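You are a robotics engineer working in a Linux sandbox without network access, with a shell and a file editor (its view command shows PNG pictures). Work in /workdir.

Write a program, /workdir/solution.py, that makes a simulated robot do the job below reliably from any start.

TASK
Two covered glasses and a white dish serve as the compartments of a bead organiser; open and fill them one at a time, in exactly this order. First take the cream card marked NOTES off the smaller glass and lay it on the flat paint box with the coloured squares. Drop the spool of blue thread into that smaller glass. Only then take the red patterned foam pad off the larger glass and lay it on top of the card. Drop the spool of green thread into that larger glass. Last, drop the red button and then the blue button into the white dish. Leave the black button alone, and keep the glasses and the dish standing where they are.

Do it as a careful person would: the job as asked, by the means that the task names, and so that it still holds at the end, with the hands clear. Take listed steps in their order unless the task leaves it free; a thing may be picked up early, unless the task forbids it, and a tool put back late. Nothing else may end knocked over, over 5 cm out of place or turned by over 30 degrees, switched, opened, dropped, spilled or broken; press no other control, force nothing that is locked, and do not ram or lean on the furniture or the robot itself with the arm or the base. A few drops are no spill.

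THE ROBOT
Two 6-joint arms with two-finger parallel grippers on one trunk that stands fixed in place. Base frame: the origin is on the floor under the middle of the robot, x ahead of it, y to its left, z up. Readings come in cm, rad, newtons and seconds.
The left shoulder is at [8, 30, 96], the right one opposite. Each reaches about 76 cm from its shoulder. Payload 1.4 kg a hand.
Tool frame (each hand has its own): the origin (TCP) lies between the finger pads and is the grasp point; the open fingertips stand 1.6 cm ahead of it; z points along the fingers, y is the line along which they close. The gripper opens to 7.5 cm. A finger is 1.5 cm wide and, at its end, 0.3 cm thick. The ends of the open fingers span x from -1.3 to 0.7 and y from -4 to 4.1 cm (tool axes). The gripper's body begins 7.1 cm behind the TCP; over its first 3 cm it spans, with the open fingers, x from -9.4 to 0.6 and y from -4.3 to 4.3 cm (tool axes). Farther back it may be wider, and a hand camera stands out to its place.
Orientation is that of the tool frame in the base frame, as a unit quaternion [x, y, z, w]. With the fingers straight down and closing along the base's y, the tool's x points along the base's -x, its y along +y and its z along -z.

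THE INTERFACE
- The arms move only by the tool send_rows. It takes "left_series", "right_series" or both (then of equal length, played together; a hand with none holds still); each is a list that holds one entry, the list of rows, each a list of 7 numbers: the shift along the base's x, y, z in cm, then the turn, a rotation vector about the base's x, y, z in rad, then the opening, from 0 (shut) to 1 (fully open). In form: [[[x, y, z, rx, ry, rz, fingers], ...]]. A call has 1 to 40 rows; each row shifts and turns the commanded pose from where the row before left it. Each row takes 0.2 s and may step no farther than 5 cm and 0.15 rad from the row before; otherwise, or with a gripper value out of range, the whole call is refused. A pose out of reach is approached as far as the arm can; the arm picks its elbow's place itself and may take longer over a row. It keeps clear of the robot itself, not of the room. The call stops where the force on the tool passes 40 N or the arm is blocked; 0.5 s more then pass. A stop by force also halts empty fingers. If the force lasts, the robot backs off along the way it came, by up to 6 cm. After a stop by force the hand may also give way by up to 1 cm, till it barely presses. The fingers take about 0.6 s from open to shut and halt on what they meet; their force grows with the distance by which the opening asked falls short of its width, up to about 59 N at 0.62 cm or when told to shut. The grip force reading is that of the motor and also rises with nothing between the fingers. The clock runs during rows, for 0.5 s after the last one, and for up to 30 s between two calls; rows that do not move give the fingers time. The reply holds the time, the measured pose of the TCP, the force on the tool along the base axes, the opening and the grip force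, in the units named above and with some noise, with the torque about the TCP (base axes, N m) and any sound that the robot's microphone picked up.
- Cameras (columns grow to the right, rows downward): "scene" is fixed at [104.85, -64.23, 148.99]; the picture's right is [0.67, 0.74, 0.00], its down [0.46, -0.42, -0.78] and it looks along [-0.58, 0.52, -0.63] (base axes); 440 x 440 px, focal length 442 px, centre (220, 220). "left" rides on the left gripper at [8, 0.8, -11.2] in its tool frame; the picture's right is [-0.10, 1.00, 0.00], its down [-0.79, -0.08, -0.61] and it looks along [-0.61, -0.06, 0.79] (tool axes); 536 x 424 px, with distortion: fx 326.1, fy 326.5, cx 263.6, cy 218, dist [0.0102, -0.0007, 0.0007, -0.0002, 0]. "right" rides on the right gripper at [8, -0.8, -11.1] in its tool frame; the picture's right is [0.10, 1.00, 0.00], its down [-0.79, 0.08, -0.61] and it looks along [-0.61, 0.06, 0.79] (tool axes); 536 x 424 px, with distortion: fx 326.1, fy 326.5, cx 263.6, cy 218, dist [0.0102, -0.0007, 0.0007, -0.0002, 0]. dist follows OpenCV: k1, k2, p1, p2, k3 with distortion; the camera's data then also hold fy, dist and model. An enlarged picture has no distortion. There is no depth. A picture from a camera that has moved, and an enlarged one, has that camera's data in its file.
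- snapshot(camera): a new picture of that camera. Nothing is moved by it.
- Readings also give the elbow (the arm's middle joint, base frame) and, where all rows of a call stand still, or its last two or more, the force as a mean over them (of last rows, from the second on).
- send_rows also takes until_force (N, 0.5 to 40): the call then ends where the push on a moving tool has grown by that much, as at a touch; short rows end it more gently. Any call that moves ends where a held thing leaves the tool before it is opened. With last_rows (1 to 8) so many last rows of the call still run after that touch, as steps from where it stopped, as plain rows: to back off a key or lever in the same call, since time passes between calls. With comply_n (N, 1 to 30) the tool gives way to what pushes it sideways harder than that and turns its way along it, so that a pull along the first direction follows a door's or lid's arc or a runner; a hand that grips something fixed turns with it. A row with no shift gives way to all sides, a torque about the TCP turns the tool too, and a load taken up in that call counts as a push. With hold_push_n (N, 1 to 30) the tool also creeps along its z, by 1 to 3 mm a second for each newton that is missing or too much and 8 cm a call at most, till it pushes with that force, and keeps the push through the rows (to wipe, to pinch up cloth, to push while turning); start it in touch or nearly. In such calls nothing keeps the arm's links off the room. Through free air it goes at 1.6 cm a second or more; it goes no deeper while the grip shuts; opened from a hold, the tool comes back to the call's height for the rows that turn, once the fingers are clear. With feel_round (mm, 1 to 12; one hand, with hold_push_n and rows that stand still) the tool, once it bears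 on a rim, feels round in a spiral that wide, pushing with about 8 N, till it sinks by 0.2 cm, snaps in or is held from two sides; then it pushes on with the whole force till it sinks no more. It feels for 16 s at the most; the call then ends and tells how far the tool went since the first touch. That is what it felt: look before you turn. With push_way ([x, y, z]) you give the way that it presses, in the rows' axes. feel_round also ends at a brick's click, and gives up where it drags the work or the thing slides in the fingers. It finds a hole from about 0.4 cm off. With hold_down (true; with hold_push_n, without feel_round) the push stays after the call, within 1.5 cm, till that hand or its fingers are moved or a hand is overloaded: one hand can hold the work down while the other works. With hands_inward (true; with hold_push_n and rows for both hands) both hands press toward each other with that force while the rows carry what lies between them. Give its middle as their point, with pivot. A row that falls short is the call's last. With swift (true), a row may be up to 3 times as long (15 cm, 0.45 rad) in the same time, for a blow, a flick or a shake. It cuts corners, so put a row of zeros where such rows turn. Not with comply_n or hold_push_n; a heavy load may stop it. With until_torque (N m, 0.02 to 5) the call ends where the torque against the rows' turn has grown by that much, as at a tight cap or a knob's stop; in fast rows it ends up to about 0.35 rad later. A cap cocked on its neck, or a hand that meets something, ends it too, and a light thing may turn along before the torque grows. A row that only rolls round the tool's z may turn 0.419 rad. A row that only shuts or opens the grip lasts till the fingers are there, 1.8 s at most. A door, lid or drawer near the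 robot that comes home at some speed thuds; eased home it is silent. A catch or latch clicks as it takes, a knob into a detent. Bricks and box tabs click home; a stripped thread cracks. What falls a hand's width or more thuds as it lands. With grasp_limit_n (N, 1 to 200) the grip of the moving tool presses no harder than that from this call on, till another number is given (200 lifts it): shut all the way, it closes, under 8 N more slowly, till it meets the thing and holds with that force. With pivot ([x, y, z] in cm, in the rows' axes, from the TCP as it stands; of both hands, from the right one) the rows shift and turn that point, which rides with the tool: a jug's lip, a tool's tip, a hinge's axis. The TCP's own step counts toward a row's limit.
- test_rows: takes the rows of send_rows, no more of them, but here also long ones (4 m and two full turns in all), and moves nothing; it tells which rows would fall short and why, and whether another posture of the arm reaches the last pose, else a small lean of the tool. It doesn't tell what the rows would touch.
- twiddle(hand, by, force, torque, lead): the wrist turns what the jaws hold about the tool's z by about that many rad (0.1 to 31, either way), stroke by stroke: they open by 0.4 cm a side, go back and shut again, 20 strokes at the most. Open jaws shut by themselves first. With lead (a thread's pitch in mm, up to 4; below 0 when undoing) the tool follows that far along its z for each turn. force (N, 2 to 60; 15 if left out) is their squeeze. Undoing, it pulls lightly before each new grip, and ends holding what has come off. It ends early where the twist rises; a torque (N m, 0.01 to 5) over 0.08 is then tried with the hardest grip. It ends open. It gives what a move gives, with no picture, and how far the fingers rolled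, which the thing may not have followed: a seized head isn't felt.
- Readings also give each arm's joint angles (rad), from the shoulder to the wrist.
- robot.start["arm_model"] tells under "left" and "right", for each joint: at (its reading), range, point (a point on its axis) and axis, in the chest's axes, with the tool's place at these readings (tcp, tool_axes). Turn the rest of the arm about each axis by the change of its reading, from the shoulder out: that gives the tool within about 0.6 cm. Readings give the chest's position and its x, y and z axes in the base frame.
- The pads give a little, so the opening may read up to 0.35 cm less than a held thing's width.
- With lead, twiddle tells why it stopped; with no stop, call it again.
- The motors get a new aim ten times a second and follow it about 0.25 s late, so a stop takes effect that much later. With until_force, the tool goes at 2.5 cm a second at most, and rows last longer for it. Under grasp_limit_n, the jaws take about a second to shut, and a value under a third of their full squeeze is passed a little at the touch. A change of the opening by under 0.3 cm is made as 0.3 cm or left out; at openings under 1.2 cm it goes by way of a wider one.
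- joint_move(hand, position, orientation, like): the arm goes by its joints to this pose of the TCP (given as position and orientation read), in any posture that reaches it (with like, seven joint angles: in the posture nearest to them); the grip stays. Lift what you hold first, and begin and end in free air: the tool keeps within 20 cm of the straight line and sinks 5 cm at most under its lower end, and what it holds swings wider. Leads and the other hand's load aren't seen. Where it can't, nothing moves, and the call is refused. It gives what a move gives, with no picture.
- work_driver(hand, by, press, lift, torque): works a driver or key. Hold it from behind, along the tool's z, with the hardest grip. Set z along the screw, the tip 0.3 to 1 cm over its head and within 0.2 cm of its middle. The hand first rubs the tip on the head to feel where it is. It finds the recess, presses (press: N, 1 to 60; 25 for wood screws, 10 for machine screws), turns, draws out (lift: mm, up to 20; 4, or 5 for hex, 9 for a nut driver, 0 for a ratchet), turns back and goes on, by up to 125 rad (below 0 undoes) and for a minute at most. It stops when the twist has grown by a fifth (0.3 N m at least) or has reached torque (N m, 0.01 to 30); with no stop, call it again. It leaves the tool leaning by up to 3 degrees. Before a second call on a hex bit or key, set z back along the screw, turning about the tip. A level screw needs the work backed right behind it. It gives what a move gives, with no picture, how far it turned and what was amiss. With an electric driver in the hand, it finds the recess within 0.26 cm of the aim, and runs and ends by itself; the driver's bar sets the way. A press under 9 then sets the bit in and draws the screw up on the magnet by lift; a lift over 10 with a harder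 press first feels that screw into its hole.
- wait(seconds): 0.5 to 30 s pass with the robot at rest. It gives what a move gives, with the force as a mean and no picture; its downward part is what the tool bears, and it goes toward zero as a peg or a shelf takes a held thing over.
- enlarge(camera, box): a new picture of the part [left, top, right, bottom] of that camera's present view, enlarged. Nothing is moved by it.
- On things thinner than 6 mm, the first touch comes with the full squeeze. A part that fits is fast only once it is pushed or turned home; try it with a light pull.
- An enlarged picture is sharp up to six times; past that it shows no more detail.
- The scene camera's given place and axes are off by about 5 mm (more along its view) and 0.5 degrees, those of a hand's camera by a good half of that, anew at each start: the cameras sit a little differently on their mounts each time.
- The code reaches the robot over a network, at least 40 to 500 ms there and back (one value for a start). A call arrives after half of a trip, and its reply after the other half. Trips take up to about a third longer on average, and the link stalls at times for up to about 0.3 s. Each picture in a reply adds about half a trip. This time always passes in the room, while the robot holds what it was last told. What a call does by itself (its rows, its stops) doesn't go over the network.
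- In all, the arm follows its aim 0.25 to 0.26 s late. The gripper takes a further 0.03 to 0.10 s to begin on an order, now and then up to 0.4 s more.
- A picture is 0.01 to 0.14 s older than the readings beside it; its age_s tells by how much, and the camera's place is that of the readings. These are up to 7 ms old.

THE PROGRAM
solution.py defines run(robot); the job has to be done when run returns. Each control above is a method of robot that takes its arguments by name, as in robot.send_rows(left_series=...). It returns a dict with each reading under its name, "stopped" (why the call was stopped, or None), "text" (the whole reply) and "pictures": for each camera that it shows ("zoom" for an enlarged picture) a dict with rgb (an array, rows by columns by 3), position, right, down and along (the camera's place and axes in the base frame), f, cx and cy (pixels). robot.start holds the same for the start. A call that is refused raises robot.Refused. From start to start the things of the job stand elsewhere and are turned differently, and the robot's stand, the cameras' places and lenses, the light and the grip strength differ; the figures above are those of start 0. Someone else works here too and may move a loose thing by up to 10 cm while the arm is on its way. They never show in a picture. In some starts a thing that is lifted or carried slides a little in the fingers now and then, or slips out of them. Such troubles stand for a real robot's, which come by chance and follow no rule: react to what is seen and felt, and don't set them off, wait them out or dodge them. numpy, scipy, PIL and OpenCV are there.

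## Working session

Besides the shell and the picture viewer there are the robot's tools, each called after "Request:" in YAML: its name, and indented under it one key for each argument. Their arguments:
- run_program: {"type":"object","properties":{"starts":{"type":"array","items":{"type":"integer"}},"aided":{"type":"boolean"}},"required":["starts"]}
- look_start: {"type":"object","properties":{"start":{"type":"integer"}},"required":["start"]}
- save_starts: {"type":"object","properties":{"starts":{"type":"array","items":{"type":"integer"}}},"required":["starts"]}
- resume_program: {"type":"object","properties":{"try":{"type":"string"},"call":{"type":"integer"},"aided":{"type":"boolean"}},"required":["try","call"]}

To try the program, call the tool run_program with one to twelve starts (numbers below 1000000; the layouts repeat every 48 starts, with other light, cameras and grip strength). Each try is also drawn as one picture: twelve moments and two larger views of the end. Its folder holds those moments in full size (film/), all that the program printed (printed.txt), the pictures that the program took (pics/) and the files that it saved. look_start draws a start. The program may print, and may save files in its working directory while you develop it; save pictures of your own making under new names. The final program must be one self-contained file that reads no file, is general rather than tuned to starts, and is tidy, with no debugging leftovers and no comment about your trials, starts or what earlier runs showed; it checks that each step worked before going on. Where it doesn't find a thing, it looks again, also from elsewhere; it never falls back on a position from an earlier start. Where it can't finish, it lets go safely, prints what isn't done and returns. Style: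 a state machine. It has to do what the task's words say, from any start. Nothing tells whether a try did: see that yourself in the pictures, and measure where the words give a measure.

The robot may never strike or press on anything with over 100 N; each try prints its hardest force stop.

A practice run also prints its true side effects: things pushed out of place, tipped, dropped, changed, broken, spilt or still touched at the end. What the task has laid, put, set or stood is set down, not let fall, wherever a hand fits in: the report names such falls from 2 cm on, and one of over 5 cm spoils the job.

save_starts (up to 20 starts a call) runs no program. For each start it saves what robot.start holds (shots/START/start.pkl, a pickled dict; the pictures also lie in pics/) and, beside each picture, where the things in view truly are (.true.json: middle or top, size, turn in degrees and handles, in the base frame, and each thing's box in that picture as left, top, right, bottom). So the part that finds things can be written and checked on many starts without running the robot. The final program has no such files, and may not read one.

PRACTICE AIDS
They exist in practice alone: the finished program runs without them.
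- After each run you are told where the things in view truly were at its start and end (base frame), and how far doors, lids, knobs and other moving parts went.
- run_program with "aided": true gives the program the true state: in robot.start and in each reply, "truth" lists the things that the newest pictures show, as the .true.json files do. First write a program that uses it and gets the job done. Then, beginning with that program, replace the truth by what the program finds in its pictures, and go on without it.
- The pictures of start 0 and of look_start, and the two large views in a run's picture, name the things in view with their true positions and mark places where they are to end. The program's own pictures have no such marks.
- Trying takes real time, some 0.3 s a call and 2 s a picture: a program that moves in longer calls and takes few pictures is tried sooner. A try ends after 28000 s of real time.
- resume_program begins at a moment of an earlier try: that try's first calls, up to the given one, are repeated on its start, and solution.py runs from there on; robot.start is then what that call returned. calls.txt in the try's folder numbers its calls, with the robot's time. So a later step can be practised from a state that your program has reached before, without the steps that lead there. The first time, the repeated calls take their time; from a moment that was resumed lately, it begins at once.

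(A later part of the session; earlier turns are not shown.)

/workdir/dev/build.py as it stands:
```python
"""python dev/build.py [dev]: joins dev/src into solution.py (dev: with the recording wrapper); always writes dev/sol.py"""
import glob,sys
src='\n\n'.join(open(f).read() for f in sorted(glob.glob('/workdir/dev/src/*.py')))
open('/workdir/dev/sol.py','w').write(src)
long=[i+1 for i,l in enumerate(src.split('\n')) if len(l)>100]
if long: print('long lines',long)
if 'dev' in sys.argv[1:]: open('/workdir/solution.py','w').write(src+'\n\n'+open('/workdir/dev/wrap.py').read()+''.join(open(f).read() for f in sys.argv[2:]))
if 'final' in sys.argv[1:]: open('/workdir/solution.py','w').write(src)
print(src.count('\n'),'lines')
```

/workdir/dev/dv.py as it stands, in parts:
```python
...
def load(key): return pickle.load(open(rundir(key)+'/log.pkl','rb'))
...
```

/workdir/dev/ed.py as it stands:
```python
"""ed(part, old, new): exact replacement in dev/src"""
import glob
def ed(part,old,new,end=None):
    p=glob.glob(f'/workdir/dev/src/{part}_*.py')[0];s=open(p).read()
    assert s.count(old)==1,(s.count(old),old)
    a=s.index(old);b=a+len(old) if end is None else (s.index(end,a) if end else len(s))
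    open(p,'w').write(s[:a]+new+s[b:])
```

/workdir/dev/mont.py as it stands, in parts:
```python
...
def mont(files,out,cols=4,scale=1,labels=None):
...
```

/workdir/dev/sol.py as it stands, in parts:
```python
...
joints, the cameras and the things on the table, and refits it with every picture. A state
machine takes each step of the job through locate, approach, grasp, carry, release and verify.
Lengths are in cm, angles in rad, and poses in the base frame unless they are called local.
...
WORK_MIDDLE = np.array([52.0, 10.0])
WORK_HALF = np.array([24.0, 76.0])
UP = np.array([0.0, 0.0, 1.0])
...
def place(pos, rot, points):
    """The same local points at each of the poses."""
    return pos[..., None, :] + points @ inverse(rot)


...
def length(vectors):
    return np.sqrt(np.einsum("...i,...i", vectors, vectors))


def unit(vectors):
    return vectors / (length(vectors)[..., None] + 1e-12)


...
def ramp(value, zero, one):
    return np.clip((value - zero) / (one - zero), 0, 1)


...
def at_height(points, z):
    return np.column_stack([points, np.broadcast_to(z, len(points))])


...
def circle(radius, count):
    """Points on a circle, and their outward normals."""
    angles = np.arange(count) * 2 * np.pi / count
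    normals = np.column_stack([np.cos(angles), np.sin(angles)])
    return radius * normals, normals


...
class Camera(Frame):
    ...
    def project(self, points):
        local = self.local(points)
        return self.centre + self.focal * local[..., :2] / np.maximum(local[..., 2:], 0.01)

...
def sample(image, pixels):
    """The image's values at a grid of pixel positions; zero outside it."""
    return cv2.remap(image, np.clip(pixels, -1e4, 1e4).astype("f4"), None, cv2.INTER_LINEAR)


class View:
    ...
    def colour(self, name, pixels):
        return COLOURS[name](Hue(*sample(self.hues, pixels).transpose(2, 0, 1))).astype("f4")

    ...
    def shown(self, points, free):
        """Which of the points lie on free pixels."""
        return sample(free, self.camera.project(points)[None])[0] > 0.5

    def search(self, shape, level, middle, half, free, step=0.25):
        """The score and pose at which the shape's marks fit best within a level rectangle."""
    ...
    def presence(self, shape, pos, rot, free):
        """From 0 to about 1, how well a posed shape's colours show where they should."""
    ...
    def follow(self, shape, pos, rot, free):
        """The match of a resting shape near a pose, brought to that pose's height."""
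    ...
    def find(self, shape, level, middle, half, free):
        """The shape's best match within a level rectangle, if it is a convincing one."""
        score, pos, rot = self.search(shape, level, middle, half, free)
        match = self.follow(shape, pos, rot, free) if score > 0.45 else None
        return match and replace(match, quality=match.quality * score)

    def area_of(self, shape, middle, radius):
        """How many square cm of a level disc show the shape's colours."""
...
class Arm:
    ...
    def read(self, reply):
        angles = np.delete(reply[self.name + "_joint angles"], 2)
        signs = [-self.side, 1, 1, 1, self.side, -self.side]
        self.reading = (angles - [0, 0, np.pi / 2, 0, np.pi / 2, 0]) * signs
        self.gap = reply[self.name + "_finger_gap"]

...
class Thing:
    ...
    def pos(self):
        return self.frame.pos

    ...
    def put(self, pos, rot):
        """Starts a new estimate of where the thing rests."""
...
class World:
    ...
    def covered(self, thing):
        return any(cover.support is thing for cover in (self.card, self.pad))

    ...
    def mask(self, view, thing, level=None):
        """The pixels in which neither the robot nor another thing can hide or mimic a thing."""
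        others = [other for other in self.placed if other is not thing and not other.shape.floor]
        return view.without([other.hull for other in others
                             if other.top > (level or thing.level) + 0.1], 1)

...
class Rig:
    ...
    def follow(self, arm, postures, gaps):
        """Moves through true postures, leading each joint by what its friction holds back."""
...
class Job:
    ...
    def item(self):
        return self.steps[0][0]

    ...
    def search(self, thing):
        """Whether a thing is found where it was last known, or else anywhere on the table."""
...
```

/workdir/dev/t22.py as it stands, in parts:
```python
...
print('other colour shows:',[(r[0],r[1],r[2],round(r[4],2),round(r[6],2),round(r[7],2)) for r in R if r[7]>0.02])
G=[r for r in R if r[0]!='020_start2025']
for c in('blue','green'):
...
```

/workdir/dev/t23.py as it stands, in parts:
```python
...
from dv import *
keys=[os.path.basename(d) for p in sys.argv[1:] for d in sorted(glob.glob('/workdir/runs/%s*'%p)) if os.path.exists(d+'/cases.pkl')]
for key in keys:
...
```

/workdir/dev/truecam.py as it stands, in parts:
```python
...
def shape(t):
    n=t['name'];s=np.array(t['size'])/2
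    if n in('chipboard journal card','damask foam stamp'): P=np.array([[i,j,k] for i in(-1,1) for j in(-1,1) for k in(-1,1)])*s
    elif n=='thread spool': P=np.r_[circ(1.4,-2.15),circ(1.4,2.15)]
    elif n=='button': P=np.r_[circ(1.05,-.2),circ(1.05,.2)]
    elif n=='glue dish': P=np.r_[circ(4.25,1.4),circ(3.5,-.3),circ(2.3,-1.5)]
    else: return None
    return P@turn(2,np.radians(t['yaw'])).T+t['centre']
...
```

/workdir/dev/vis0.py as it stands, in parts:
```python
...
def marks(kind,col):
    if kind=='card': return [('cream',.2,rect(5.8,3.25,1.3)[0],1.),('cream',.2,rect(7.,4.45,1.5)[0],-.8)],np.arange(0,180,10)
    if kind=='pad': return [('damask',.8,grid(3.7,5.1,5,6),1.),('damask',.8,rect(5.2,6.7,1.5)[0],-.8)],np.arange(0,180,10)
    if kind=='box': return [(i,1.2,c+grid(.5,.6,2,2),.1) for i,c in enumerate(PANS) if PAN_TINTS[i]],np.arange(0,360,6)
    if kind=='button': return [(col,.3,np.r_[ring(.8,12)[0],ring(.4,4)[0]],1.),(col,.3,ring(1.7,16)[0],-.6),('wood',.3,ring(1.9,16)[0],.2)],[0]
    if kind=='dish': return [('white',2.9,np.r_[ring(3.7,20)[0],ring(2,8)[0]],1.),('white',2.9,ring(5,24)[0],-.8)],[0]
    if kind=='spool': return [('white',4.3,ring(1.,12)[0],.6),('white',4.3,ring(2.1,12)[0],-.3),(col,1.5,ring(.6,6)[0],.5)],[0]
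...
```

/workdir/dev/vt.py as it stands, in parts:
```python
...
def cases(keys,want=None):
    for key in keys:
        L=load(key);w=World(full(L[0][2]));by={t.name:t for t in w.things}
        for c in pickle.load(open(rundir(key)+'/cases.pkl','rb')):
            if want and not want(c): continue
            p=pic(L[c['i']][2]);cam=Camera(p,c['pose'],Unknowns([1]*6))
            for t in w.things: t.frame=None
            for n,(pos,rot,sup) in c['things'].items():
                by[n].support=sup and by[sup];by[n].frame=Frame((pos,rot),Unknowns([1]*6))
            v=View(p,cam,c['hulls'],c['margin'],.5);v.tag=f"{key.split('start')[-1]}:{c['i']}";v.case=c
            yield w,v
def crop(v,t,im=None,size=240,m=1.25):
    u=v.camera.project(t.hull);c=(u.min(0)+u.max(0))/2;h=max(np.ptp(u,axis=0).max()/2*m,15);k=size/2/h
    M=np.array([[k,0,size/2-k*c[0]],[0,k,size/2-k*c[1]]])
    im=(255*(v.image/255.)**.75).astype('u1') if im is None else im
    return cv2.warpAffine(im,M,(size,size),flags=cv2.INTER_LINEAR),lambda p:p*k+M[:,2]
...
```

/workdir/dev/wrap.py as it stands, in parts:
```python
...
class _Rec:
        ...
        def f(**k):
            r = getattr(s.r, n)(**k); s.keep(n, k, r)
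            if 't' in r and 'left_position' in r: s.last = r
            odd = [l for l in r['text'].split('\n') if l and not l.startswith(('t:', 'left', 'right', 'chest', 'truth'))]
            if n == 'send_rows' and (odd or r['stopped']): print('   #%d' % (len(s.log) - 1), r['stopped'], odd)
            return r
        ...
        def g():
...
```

View /workdir/pics/a.png

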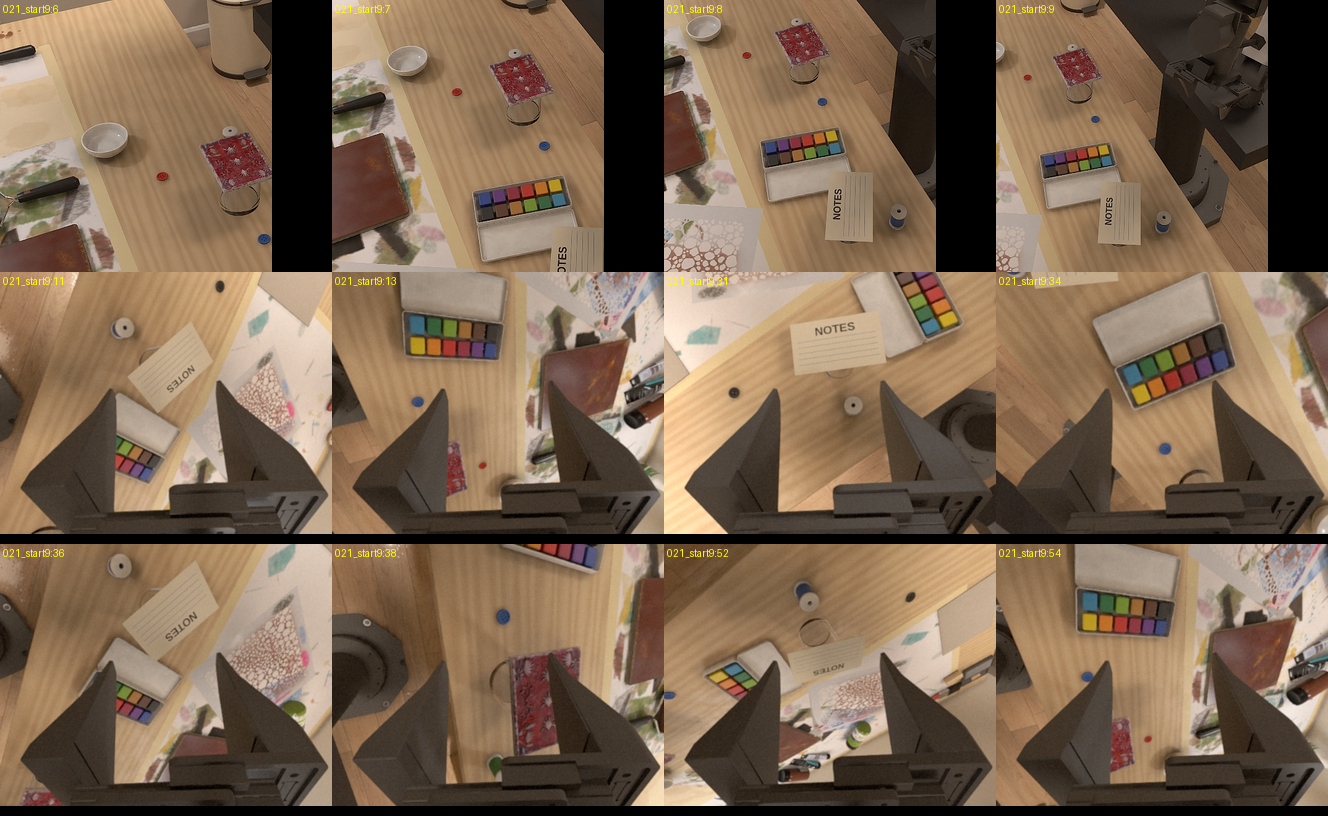

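```bash
cd /workdir/dev && cat > t24.py <<'EOF'
"""hue of spool tops and find results in all views"""
from vt import *
keys=[os.path.basename(d) for p in sys.argv[2:] for d in sorted(glob.glob('/workdir/runs/%s*'%p)) if os.path.exists(d+'/cases.pkl') and '020_start2025' not in d]
out=[]
for key in keys:
    for w,v in cases([key],lambda c:c['state']=='survey' or (c['step'] and 'spool' in c['step'][0] and c['state'] in('approach','grasp'))):
        if key=='021_start9' and v.case['state']=='survey': w.spools['blue'].put(np.array([38.85,47.85,80]),np.eye(3))
        for c,t in w.spools.items():
            if not t.frame or t.support: continue
            free=w.mask(v,t);eye=v.camera.pos-t.pos
            if v.shown(t.pos+1.3*t.shape.hull,free).mean()<.99 or unit(eye)[2]<.45: continue
            top=sample(v.hues,v.camera.project(t.pos+at_height(circle(.8,16)[0],4.3))[None])[0]
            ring=sample(v.hues,v.camera.project(t.pos+at_height(circle(2.1,24)[0],4.3))[None])[0]
            sc,p,r=v.search(t.shape,80.,WORK_MIDDLE,WORK_HALF,free)
            m=v.find(t.shape,80.,WORK_MIDDLE,WORK_HALF,free);f=v.follow(t.shape,*t.pose,free)
            out.append(dict(key=key,i=v.case['i'],c=c,state=v.case['state'],side=length(eye[:2])/eye[2],d=length(eye),top=np.median(top,0),ring=np.median(ring,0),score=sc,at=p is not None and length(p-t.pos)<1,
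                q=m.quality if m else 0,ok=bool(m) and length(m.pos-t.pos)<1,tell=bool(m and m.telling),fq=f.quality if f else 0))
pickle.dump(out,open(sys.argv[1],'wb'))
EOF
cat > t25.py <<'EOF'
import pickle,numpy as np,collections
np.set_printoptions(precision=2,suppress=True,linewidth=170)
R=pickle.load(open('/tmp/h_a.pkl','rb'))+pickle.load(open('/tmp/h_b.pkl','rb'))
print(len(R),'follow fails',sum(r['fq']==0 for r in R),'false telling',[(r['key'],r['i'],r['c'],round(r['q'],2)) for r in R if r['tell'] and not r['ok']])
S=[r for r in R if r['side']>.33]
print(len(S),'slanted: found',sum(r['ok'] for r in S),'discoverable',sum(r['ok'] and r['tell'] and r['q']>.4 for r in S),'search at',sum(r['at'] for r in S),'top views found',sum(r['ok'] for r in R if r['side']<=.33),len(R)-len(S))
print(collections.Counter((r['key'],r['c']) for r in S if not(r['ok'] and r['tell'] and r['q']>.4)).most_common(8))
import sys
if len(sys.argv)>1:
  print('top',np.percentile([r['top'] for r in R],[0,1,5,25,50,75,95,99,100],axis=0).T)
  print('ring',np.percentile([r['ring'] for r in R],[0,1,5,25,50,75,95,99,100],axis=0).T)
  for r in R:
    if r['key']=='021_start9' and r['c']=='blue': print(r['i'],r['top'],r['ring'],'side %.2f score %.2f q %.2f fq %.2f'%(r['side'],r['score'],r['q'],r['fq']),r['at'])
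EOF
(ulimit -v 3500000; timeout 560 python t24.py /tmp/h_a.pkl 020 012 021 & timeout 560 python t24.py /tmp/h_b.pkl 013 011 010; wait); python t25.py v
```

```text
757 follow fails 12 false telling [('011_start16', 113, 'green', np.float64(0.22))]
627 slanted: found 614 discoverable 547 search at 619 top views found 122 130
[(('021_start9', 'blue'), 5), (('012_start1030', 'green'), 3), (('013_start1048', 'blue'), 3), (('011_start9', 'blue'), 3), (('020_start2016', 'green'), 2), (('012_start1026', 'green'), 2), (('012_start1036', 'green'), 2), (('012_start1040', 'blue'), 2)]
top [[-0.19 -0.18 -0.17 -0.16 -0.15 -0.14 -0.13 -0.07  0.03]
 [-0.04  0.13  0.21  0.23  0.24  0.26  0.27  0.28  0.31]
 [-0.34 -0.23 -0.01  0.2   0.3   0.37  0.47  0.56  0.79]
 [ 0.    0.    0.    0.    0.    0.    0.01  0.01  0.04]]
ring [[-0.14 -0.08 -0.05 -0.02 -0.    0.    0.02  0.07  0.19]
 [-0.09 -0.07 -0.04 -0.01  0.    0.02  0.05  0.09  0.27]
 [-1.73 -0.63 -0.41 -0.21 -0.09  0.    0.18  0.32  0.56]
 [ 0.    0.    0.01  0.02  0.04  0.06  0.09  0.11  0.22]]
8 [-0.1   0.17 -0.27  0.01] [-0.   -0.   -0.5   0.08] side 0.53 score 0.44 q 0.00 fq 0.63 True
9 [-0.1   0.18 -0.24  0.02] [-0.01  0.   -0.5   0.09] side 0.53 score 0.46 q 0.32 fq 0.68 True
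11 [-0.11  0.2   0.01  0.  ] [ 0.04 -0.03 -0.42  0.06] side 0.24 score 0.40 q 0.00 fq 0.92 True
36 [-0.1   0.19 -0.01  0.01] [ 0.04 -0.02 -0.44  0.04] side 0.15 score 0.39 q 0.00 fq 0.69 True
49 [-0.11  0.18 -0.24  0.  ] [-0.   -0.01 -0.55  0.08] side 0.53 score 0.49 q 0.29 fq 0.63 True
50 [-0.11  0.17 -0.22  0.02] [-0.01 -0.   -0.55  0.07] side 0.53 score 0.48 q 0.33 fq 0.68 True
52 [-0.1   0.18 -0.08  0.01] [ 0.03 -0.01 -0.4   0.06] side 0.56 score 0.46 q 0.36 fq 0.78 True
95 [-0.15  0.25  0.08  0.  ] [ 0.02 -0.03 -0.27  0.01] side 0.46 score 0.70 q 0.51 fq 0.73 True
```

```bash
cd /workdir/dev && cat > /tmp/e.py <<'EOF'
import sys;sys.path.insert(0,'/workdir/dev')
from ed import ed
ed(2,'''    "cream": lambda''','''    "ivory": lambda h: ramp(np.hypot(h.r + 0.15, h.b - 0.24), 0.17, 0.09) * ramp(h.light, -0.7, -0.4),
    "cream": lambda''')
ed(2,'("white", 4.3, circle(1.0, 12)','("ivory", 4.3, circle(1.0, 12)')
ed(2,'("white", 4.3, circle(2.1, 12)','("ivory", 4.3, circle(2.1, 12)')
ed(2,'("white", *circle(1.4, 24)','("ivory", *circle(1.4, 24)')
ed(2,'("white", 2.3,','("ivory", 2.3,')
ed(2,'''    "ivory": lambda h: ramp(np.hypot(h.r + 0.15, h.b - 0.24), 0.17, 0.09) * ramp(h.light, -0.7, -0.4),
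''','''    "ivory": lambda h: (ramp(np.hypot(h.r + 0.15, h.b - 0.24), 0.17, 0.09)
                        * ramp(h.light, -0.7, -0.4)),
''')
EOF
cat > t26.py <<'EOF'
"""area inside glasses, empty and filled"""
from vt import *
keys=[os.path.basename(d) for p in sys.argv[1:] for d in sorted(glob.glob('/workdir/runs/%s*'%p)) if os.path.exists(d+'/cases.pkl')]
E=[];F=[]
for key in keys:
    for w,v in cases([key],lambda c:c['step'] and 'spool' in c['step'][0] and c['state'] in('carry','verify')):
        by={t.name:t for t in w.things};item,g=[by[n] for n in v.case['step']]
        s=item.shapes[0];a=v.area_of(s,g.pos+(g.shape.floor+s.height/2)*UP,g.shape.radius-.5)
        (E if v.case['state']=='carry' else F).append((round(float(a),1),v.tag,round(float(unit(v.camera.pos-g.pos)[2]),2)))
print('empty',len(E),sorted(E)[-6:],np.median([e[0] for e in E]));print('filled',len(F),sorted(F)[:4])
EOF
(ulimit -v 3500000; timeout 200 python t26.py 020 012 013 011); python /tmp/e.py && python build.py && (ulimit -v 3500000; timeout 200 python t26.py 020 012 013 011; timeout 400 python t24.py /tmp/h_a.pkl 020 012 021 & timeout 400 python t24.py /tmp/h_b.pkl 013 011 010; wait); python t25.py v | sed '4,11d'
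```

```text
empty 99 [(0.7, '1031:71', 0.92), (0.7, '2023:76', 0.83), (1.2, '2022:83', 0.92), (1.6, '1039:110', 0.81), (1.6, '1039:115', 0.81), (2.2, '1054:119', 0.8)] 0.0
filled 96 [(6.0, '2018:116', 0.99), (6.7, '15:122', 0.99), (6.8, '1058:118', 0.99), (6.8, '2016:120', 0.99)]
1833 lines
empty 99 [(1.4, '1042:114', 0.91), (1.6, '2022:83', 0.92), (2.0, '1039:110', 0.81), (2.0, '1039:115', 0.81), (2.3, '1050:118', 0.81), (2.3, '1054:119', 0.8)] 0.1
filled 96 [(7.4, '2018:116', 0.99), (7.5, '15:122', 0.99), (7.5, '2020:121', 0.93), (7.5, '2:120', 0.99)]
757 follow fails 10 false telling [('012_start1030', 114, 'green', np.float64(0.66)), ('011_start16', 113, 'green', np.float64(0.22))]
627 slanted: found 617 discoverable 559 search at 620 top views found 129 130
[(('012_start1030', 'green'), 3), (('013_start1046', 'blue'), 3), (('013_start1048', 'blue'), 3), (('010_start17', 'green'), 3), (('020_start2016', 'green'), 2), (('012_start1026', 'green'), 2), (('012_start1036', 'green'), 2), (('012_start1040', 'blue'), 2)]
8 [-0.1   0.17 -0.27  0.01] [-0.   -0.   -0.5   0.08] side 0.53 score 0.63 q 0.46 fq 0.73 True
9 [-0.1   0.18 -0.24  0.02] [-0.01  0.   -0.5   0.09] side 0.53 score 0.65 q 0.44 fq 0.68 True
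11 [-0.11  0.2   0.01  0.  ] [ 0.04 -0.03 -0.42  0.06] side 0.24 score 0.48 q 0.44 fq 0.92 True
36 [-0.1   0.19 -0.01  0.01] [ 0.04 -0.02 -0.44  0.04] side 0.15 score 0.49 q 0.34 fq 0.69 True
49 [-0.11  0.18 -0.24  0.  ] [-0.   -0.01 -0.55  0.08] side 0.53 score 0.67 q 0.48 fq 0.73 True
50 [-0.11  0.17 -0.22  0.02] [-0.01 -0.   -0.55  0.07] side 0.53 score 0.66 q 0.45 fq 0.68 True
52 [-0.1   0.18 -0.08  0.01] [ 0.03 -0.01 -0.4   0.06] side 0.56 score 0.63 q 0.49 fq 0.78 True
95 [-0.15  0.25  0.08  0.  ] [ 0.02 -0.03 -0.27  0.01] side 0.46 score 0.70 q 0.55 fq 0.78 True
```

```bash
cd /workdir/dev && cat > /tmp/e.py <<'EOF'
import sys;sys.path.insert(0,'/workdir/dev')
from ed import ed
ed(2,'("ivory", 4.3, circle(1.0, 12)[0], 0.5)','("ivory", 4.3, circle(1.0, 12)[0], 0.58)')
ed(2,'("ivory", 4.3, circle(2.1, 12)[0], -0.3)','("ivory", 4.3, circle(2.1, 12)[0], -0.35)')
EOF
python /tmp/e.py && python build.py && (ulimit -v 3500000; timeout 400 python t24.py /tmp/h_a.pkl 020 012 021 & timeout 400 python t24.py /tmp/h_b.pkl 013 011 010; wait); python t25.py; grep -E "#11[3-8] " ../runs/012_start1030/printed.txt | cut -c1-150;  grep -E "#11[3-7] " ../runs/011_start16/printed.txt | cut -c1-150; python - <<'EOF'
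import pickle,numpy as np
R=pickle.load(open('/tmp/h_a.pkl','rb'))+pickle.load(open('/tmp/h_b.pkl','rb'))
for r in R:
    if not r['ok']: print(r['key'],r['i'],r['c'],r['state'],'side %.2f d %.0f score %.2f q %.2f fq %.2f'%(r['side'],r['d'],r['score'],r['q'],r['fq']),r['at'],r['top'].round(2))
B=[r for r in R if r['side']>.33 and r['ok'] and not(r['tell'] and r['q']>.4)]
print(len(B),np.percentile([r['side'] for r in B],[0,25,50,75,100]).round(2),np.percentile([r['q'] for r in B],[0,25,50,75,100]).round(2))
EOF
```

```text
1833 lines
757 follow fails 10 false telling [('012_start1030', 114, 'green', np.float64(0.71)), ('011_start16', 113, 'green', np.float64(0.25))]
627 slanted: found 617 discoverable 587 search at 620 top views found 129 130
[(('012_start1030', 'green'), 3), (('012_start1026', 'green'), 2), (('012_start1040', 'blue'), 2), (('013_start1046', 'blue'), 2), (('013_start1048', 'blue'), 2), (('011_start10', 'blue'), 2), (('010_start17', 'green'), 2), (('010_start35', 'green'), 2)]
   #113 glide err [-0.04 -0.14  0.29] tilt 66 F [-5.5, 5.1, -0.2] gap 5.16
   #114 saw ['white dish', 'red button'] corr [-0.15  0.03 -0.2 ]
#114 t=262 RECOVER green spool left [48.03 -5.27 87.37] gap 5.16 0.0
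   #116 glide err [-0.16  0.14 -0.66] tilt 61 F [3.1, -2.7, -0.9] gap 5.16
#116 t=266 LOCATE green spool left [48.04 -4.93 91.43] gap 5.16 0.1
   #118 saw ['white dish', 'green spool', 'red button', 'larger glass'] corr [-0.06  0.03 -0.06] MOVED green spool [-7.17 -4.65  0.  ]
#118 t=269 PLAN green spool left [ 41.26  -0.04 100.91] gap 7.28 0.1
   #113 saw [] corr [0. 0. 0.]
#113 t=260 RECOVER green spool right [ 59.08 -22.66  87.28] gap 5.29 0.0
   #115 glide err [-0.04  0.18 -0.53] tilt 76 F [5.8, 0.9, 0.0] gap 5.29
#115 t=264 LOCATE green spool right [ 58.95 -22.52  91.71] gap 5.29 0.1
   #117 saw ['green spool', 'red button'] corr [-0.04 -0.05 -0.03] MOVED green spool [-4.76 -2.53 -0.01]
#117 t=267 PLAN green spool right [ 49.96 -23.49 101.02] gap 7.51 0.1
012_start1030 114 green grasp side 0.84 d 18 score 0.92 q 0.71 fq 0.00 False [-0.04  0.09  0.08  0.02]
012_start1041 112 green grasp side 0.50 d 20 score 0.45 q 0.00 fq 0.00 False [ 0.02 -0.02 -0.08  0.  ]
013_start1048 70 blue grasp side 0.44 d 20 score 0.43 q 0.00 fq 0.00 False [-0.01  0.   -0.1   0.01]
011_start10 66 blue grasp side 0.82 d 19 score 0.61 q 0.00 fq 0.00 False [ 0.03 -0.01 -0.15  0.01]
011_start13 70 blue grasp side 1.05 d 18 score 0.41 q 0.00 fq 0.00 False [ 0.02 -0.04 -0.01  0.01]
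011_start16 113 green grasp side 0.31 d 20 score 0.56 q 0.25 fq 0.00 False [ 0.01 -0.02 -0.    0.04]
010_start13 71 blue grasp side 1.32 d 17 score 0.95 q 0.00 fq 0.00 True [-0.12  0.18  0.05  0.  ]
010_start17 64 blue grasp side 1.12 d 18 score 0.42 q 0.00 fq 0.00 False [-0.05 -0.03  0.05  0.01]
010_start2 57 blue grasp side 0.47 d 20 score 0.39 q 0.00 fq 0.00 False [ 0.01 -0.    0.    0.01]
010_start35 103 green grasp side 1.36 d 16 score 0.92 q 0.00 fq 0.00 True [-0.15  0.25  0.27  0.  ]
010_start47 103 green grasp side 1.44 d 17 score 0.74 q 0.00 fq 0.37 True [-0.12  0.2   0.02  0.  ]
30 [0.34 0.34 0.37 0.42 1.38] [0.29 0.33 0.34 0.36 0.4 ]
```

```bash
cd /workdir/dev; cat > t27.py <<'EOF'
"""hues and find results of the other things"""
from vt import *
keys=[os.path.basename(d) for p in sys.argv[2:] for d in sorted(glob.glob('/workdir/runs/%s*'%p)) if os.path.exists(d+'/cases.pkl')]
out=[]
for key in keys:
    for w,v in cases([key]):
        for t in (w.card,w.pad,w.dish,w.buttons['red'],w.buttons['blue'],w.box):
            st=v.case['state']
            if not t.frame or w.covered(t) or not(st=='survey' or (v.case['step'] and t.name in v.case['step'])): continue
            free=w.mask(v,t);eye=v.camera.pos-t.pos
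            if v.shown(place(*t.pose,t.shape.hull*[1.15,1.15,1]),free).mean()<.99 or unit(eye)[2]<.6: continue
            col,h,P,_=t.shape.marks[0]
            px=v.camera.project(place(*t.pose,at_height(P,h)))[None];top=sample(v.hues,px)[0]
            sc,p,r=v.search(t.shape,t.level,t.pos[:2],4.,free);f=v.follow(t.shape,*t.pose,free)
            out.append(dict(key=key,i=v.case['i'],c=t.name,state=st,side=length(eye[:2])/eye[2],d=length(eye),top=np.median(top,0),rating=float(v.colour(col,px).mean()),score=sc,fq=f.quality if f else 0))
pickle.dump(out,open(sys.argv[1],'wb'))
EOF
cat > t28.py <<'EOF'
import pickle,numpy as np,collections
np.set_printoptions(precision=2,suppress=True,linewidth=170)
R=pickle.load(open('/tmp/o_a.pkl','rb'))+pickle.load(open('/tmp/o_b.pkl','rb'))
for c in sorted({r['c'] for r in R}):
    S=[r for r in R if r['c']==c];q=[1,5,50,95,99]
    print(c,len(S),'nofollow',sum(r['fq']==0 for r in S),'score',np.percentile([r['score'] for r in S],q),'rating',np.percentile([r['rating'] for r in S],q))
    print('    r,b,l',*np.percentile([r['top'][:3] for r in S],q,axis=0).T)
    print('    bad',' '.join('%s:%d(%s)'%(r['key'].replace('_start','/'),r['i'],r['state'][:3]) for r in S if r['fq']==0 or r['score']<.5))
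EOF
(ulimit -v 3500000; timeout 560 python t27.py /tmp/o_a.pkl 020 012 021 & timeout 560 python t27.py /tmp/o_b.pkl 013 011; wait); python t28.py
```

```text
blue button 405 nofollow 22 score [0.2  0.36 0.87 0.91 0.92] rating [0.  0.3 1.  1.  1. ]
    r,b,l [-0.77 -0.73 -0.53 -0.19 -0.1 ] [0.3  0.45 0.79 0.88 0.91] [-1.03 -0.88 -0.67 -0.25  0.13]
    bad 020/2016:5(sur) 020/2016:6(sur) 020/2018:147(app) 020/2018:152(app) 020/2018:154(gra) 020/2024:157(app) 020/2024:162(app) 020/2024:164(gra) 012/1030:5(sur) 012/1030:6(sur) 012/1030:7(sur) 013/1058:142(app) 013/1058:147(app) 013/1058:149(gra) 011/2:147(app) 011/2:152(app) 011/2:154(gra) 011/6:147(gra) 011/6:156(gra) 011/8:6(sur) 011/8:7(sur) 011/8:152(gra) 011/8:161(gra)
card 180 nofollow 0 score [0.74 0.83 0.96 1.01 1.02] rating [0.95 1.   1.   1.   1.  ]
    r,b,l [-0.14 -0.14 -0.13 -0.1  -0.1 ] [0.11 0.12 0.14 0.17 0.18] [0.05 0.14 0.34 0.48 0.52]
    bad 
foam pad 160 nofollow 0 score [0.9  0.96 0.99 1.03 1.04] rating [0.84 0.85 0.87 0.9  0.91]
    r,b,l [0.5  0.52 0.59 0.65 0.67] [0.34 0.35 0.38 0.4  0.41] [-0.9  -0.82 -0.61 -0.42 -0.4 ]
    bad 
paint box 55 nofollow 0 score [0.87 0.9  0.99 1.   1.  ] rating [1. 1. 1. 1. 1.]
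    r,b,l [-1.03 -1.02 -0.91 -0.73 -0.71] [0.54 0.54 0.58 0.6  0.61] [-0.55 -0.37 -0.24 -0.09 -0.08]
    bad 
red button 434 nofollow 27 score [0.2  0.44 0.94 0.97 0.97] rating [0.   0.27 1.   1.   1.  ]
    r,b,l [0.01 0.22 1.01 1.23 1.3 ] [0.02 0.05 0.12 0.25 0.28] [-1.25 -1.14 -0.88 -0.12  0.3 ]
    bad 020/2017:22(sur) 020/2018:121(gra) 020/2023:5(sur) 020/2023:6(sur) 020/2024:15(sur) 012/1028:126(gra) 012/1031:5(sur) 012/1031:6(sur) 012/1032:5(sur) 012/1032:6(sur) 012/1040:5(sur) 012/1040:6(sur) 012/1041:5(sur) 012/1041:6(sur) 021/1031:5(sur) 021/1031:6(sur) 013/1048:21(sur) 013/1049:5(sur) 013/1049:6(sur) 013/1049:18(sur) 013/1050:5(sur) 013/1050:6(sur) 011/11:5(sur) 011/11:6(sur) 011/16:5(sur) 011/16:6(sur) 011/2:123(app)
white dish 311 nofollow 0 score [0.72 0.8  0.97 0.99 1.  ] rating [0.75 0.85 0.98 1.   1.  ]
    r,b,l [-0.18 -0.17 -0.15 -0.13 -0.12] [0.19 0.21 0.24 0.27 0.28] [-0.12 -0.03  0.16  0.28  0.34]
    bad 
```

```bash
cd /workdir/dev && cat > t29.py <<'EOF'
from vt import *
ims=[];lab=[]
for spec in sys.argv[1:]:
    key,name,N=spec.split(':');N=list(map(int,N.split(',')))
    for w,v in cases([key.replace('/','_start')],lambda c:c['i'] in N):
        t=w.buttons[name];im,_=crop(v,t,size=190,m=2.5);ims.append(im);lab.append(v.tag)
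        col,h,P,_=t.shape.marks[0];top=sample(v.hues,v.camera.project(place(*t.pose,at_height(P,h)))[None])[0]
        print(v.tag,np.median(top,0)[:3],'presence %.2f'%v.presence(t.shape,*t.pose,v.free))
mont(ims,'/workdir/pics/a.png',6,1.0,lab)
EOF
python t29.py 020/2018:blue:147,152,154 020/2024:blue:157,162,164 011/6:blue:147,156 011/8:blue:6,152 020/2016:blue:5 012/1030:blue:6 020/2017:red:22 020/2023:red:5 020/2024:red:15 013/1048:red:21 013/1049:red:18 011/2:red:123
```

```text
2018:147 [-0.1  0.4 -0.2] presence 0.16
2018:152 [-0.1   0.41 -0.22] presence 0.16
2018:154 [-0.08  0.25 -0.37] presence 0.20
2024:157 [-0.13  0.45 -0.12] presence 0.31
2024:162 [-0.13  0.44 -0.15] presence 0.35
2024:164 [-0.08  0.36 -0.34] presence 0.21
6:147 [-0.25  0.42 -0.59] presence 0.51
6:156 [-0.26  0.42 -0.5 ] presence 0.49
8:6 [-0.18  0.38  0.1 ] presence 0.22
8:152 [-0.11  0.2  -0.12] presence 0.07
2016:5 [-0.14  0.32  0.13] presence 0.20
1030:6 [-0.19  0.4   0.27] presence 0.33
2017:22 [0.12 0.27 0.31] presence 0.24
2023:5 [ 0.24  0.27 -0.1 ] presence 0.48
2024:15 [0.03 0.32 0.3 ] presence 0.19
1048:21 [ 0.25  0.22 -0.31] presence 0.46
1049:18 [-0.1  0.2 -0.9] presence 0.04
2:123 [ 0.02 -0.01 -0.07] presence 0.20
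```

View /workdir/pics/a.png

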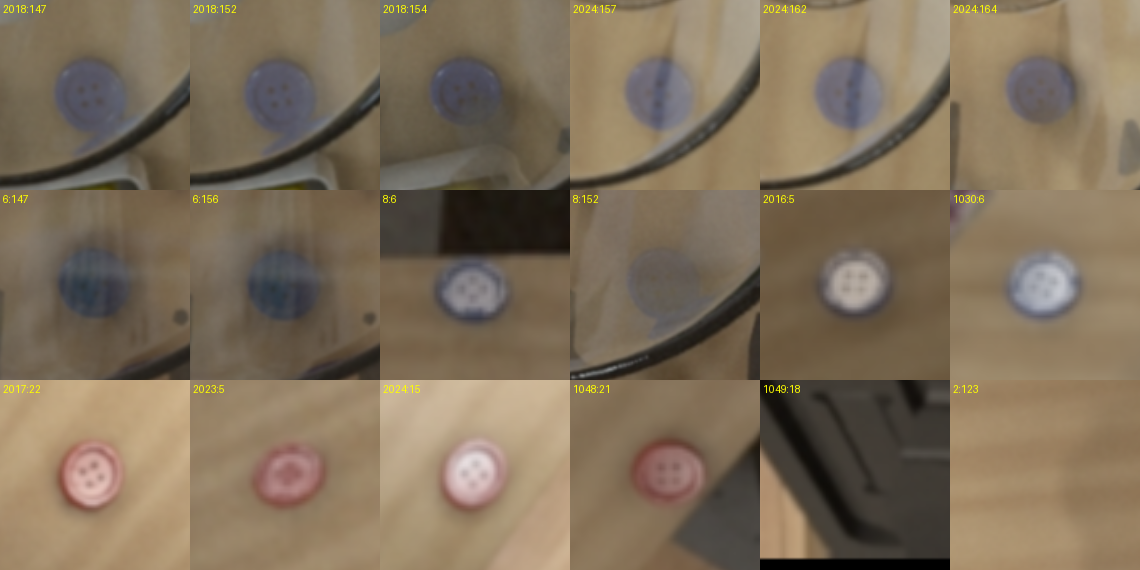

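```bash
cd /workdir/dev && python - <<'EOF'
import re
p='src/2_things.py';s=open(p).read()
s=re.sub(r'    "white": lambda.*\n','',s).replace('"ivory"','"white"');open(p,'w').write(s)
EOF
grep -n '"white"' src/*.py; python build.py; (ulimit -v 3500000; (timeout 200 python t27.py /tmp/o_a.pkl 020 012 021; timeout 370 python t23.py 020 012 021 > /tmp/a.txt 2>&1) & (timeout 200 python t27.py /tmp/o_b.pkl 013 011; timeout 370 python t23.py 013 011 > /tmp/b.txt 2>&1); wait); python t28.py | grep -A2 dish; cat /tmp/a.txt /tmp/b.txt | grep -v "{} hint off \[\]"; cat /tmp/a.txt /tmp/b.txt | wc -l
```

```text
src/2_things.py:31:    "white": lambda h: (ramp(np.hypot(h.r + 0.15, h.b - 0.24), 0.17, 0.09)
src/2_things.py:139:                  marks=[("white", 4.3, circle(1.0, 12)[0], 0.58),
src/2_things.py:140:                         ("white", 4.3, circle(2.1, 12)[0], -0.35),
src/2_things.py:142:                  rims=[("white", *circle(1.4, 24), 3.9, 4.3)]),
src/2_things.py:146:                              ("white", 2.3, patch(2.0, 0.6, 2, 3), 0.4)])]
src/2_things.py:179:             marks=[("white", 2.9, np.vstack([circle(3.7, 20)[0], circle(2.0, 8)[0]]), 1.0),
src/2_things.py:180:                    ("white", 2.9, circle(5.0, 24)[0], -0.8)],
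src/2_things.py:181:             rims=[("white", *circle(4.2, 40), 2.75, 2.95)])
1832 lines
white dish 311 nofollow 0 score [0.74 0.84 0.98 1.   1.  ] rating [0.89 0.93 1.   1.   1.  ]
    r,b,l [-0.18 -0.17 -0.15 -0.13 -0.12] [0.19 0.21 0.24 0.27 0.28] [-0.12 -0.03  0.16  0.28  0.34]
    bad 
020_start2018 {'black button': None} hint off [] telling/all [(6, 7), (9, 9)]
020_start2025 {'blue spool': 54.82, 'green spool': 54.93} hint off [] telling/all [(3, 5), (5, 6)]
020_start2026 {'white dish': 0.27, 'green spool': 0.27, 'red button': 0.28, 'blue button': 0.27} hint off [] telling/all [(5, 6), (4, 5)]
012_start1029 {'white dish': 0.43} hint off ['blue'] telling/all [(1, 2), (9, 9)]
012_start1031 {'green spool': None} hint off ['green'] telling/all [(8, 9), (0, 0)]
021_start1029 {'white dish': 0.36} hint off ['blue'] telling/all [(3, 3), (8, 8)]
021_start1031 {'green spool': None} hint off ['green'] telling/all [(9, 9), (1, 2)]
021_start9 {'blue spool': None} hint off [] telling/all [(5, 8), (6, 13)]
013_start1044 {'card': 0.25, 'white dish': 0.3, 'red button': 0.25, 'smaller glass': 0.25} hint off [] telling/all [(7, 8), (5, 7)]
013_start1046 {'foam pad': 0.4, 'card': 0.29, 'paint box': 0.32, 'white dish': 0.53, 'blue spool': 0.31, 'green spool': 0.43, 'red button': 0.43, 'blue button': 0.39, 'black button': 46.21, 'smaller glass': 0.29, 'larger glass': 0.4} hint off [] telling/all [(8, 8), (4, 6)]
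013_start1047 {'black button': None} hint off [] telling/all [(6, 6), (6, 6)]
013_start1048 {'black button': None} hint off [] telling/all [(5, 8), (6, 6)]
013_start1052 {'card': 0.33, 'paint box': 0.33, 'blue spool': 0.39, 'blue button': 0.32, 'black button': 0.37, 'smaller glass': 0.33} hint off [] telling/all [(4, 4), (5, 6)]
013_start1058 {} hint off ['blue', 'green'] telling/all [(6, 6), (6, 7)]
011_start11 {} hint off ['blue', 'green'] telling/all [(2, 2), (6, 7)]
011_start13 {'black button': None} hint off [] telling/all [(6, 6), (8, 8)]
011_start15 {'foam pad': 0.27, 'paint box': 0.26, 'white dish': 0.38, 'green spool': 0.27, 'red button': 0.3, 'blue button': 0.27, 'black button': 0.25, 'larger glass': 0.27} hint off [] telling/all [(4, 4), (3, 3)]
54
```

```bash
cd /workdir/dev && cat > /tmp/e.py <<'EOF'
import sys;sys.path.insert(0,'/workdir/dev')
from ed import ed
ed(2,'''    "white": lambda h: (ramp(np.hypot(h.r + 0.15''','''    "white": lambda h: ramp(np.hypot(h.r + 0.18, h.b - 0.29), 0.2, 0.1) * ramp(h.light, -0.6, -0.3),
    "ivory": lambda h: (ramp(np.hypot(h.r + 0.15''')
ed(2,'("white", 4.3, circle(1.0, 12)','("ivory", 4.3, circle(1.0, 12)')
ed(2,'("white", 4.3, circle(2.1, 12)','("ivory", 4.3, circle(2.1, 12)')
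ed(2,'("white", *circle(1.4, 24)','("ivory", *circle(1.4, 24)')
ed(2,'("white", 2.3,','("ivory", 2.3,')
EOF
python /tmp/e.py; python build.py; (ulimit -v 3500000; timeout 550 python t23.py 020 012 021 > /tmp/a.txt 2>&1 & timeout 550 python t23.py 013 011 > /tmp/b.txt 2>&1; wait); cat /tmp/a.txt /tmp/b.txt | grep -v "{} hint off \[\]" | cut -c1-200; cd ..; python dev/build.py dev
```

```text
1833 lines
020_start2018 {'black button': None} hint off [] telling/all [(6, 7), (9, 9)]
020_start2025 {'blue spool': 54.85, 'green spool': 54.91} hint off [] telling/all [(3, 5), (4, 6)]
020_start2026 {'card': 0.25, 'white dish': 0.25, 'red button': 0.26, 'blue button': 0.26, 'smaller glass': 0.25} hint off [] telling/all [(5, 6), (4, 5)]
012_start1029 {} hint off ['blue'] telling/all [(1, 2), (9, 9)]
012_start1031 {'green spool': None} hint off ['green'] telling/all [(8, 9), (0, 0)]
021_start1029 {} hint off ['blue'] telling/all [(3, 3), (8, 8)]
021_start1031 {'green spool': None} hint off ['green'] telling/all [(9, 9), (1, 2)]
021_start37 {'card': 0.27, 'blue spool': 0.32, 'blue button': 0.26, 'smaller glass': 0.27} hint off [] telling/all [(4, 4), (7, 7)]
021_start9 {'blue spool': None} hint off [] telling/all [(5, 8), (6, 13)]
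013_start1046 {'black button': 46.16} hint off [] telling/all [(8, 8), (4, 6)]
013_start1047 {'black button': None} hint off [] telling/all [(6, 6), (6, 6)]
013_start1048 {'black button': None} hint off [] telling/all [(5, 8), (6, 6)]
013_start1052 {'card': 0.3, 'paint box': 0.3, 'blue spool': 0.35, 'blue button': 0.29, 'black button': 0.33, 'smaller glass': 0.3} hint off [] telling/all [(4, 4), (5, 6)]
013_start1058 {} hint off ['blue', 'green'] telling/all [(6, 6), (6, 7)]
011_start11 {} hint off ['blue', 'green'] telling/all [(2, 2), (6, 7)]
011_start13 {'black button': None} hint off [] telling/all [(6, 6), (8, 8)]
1833 lines
```

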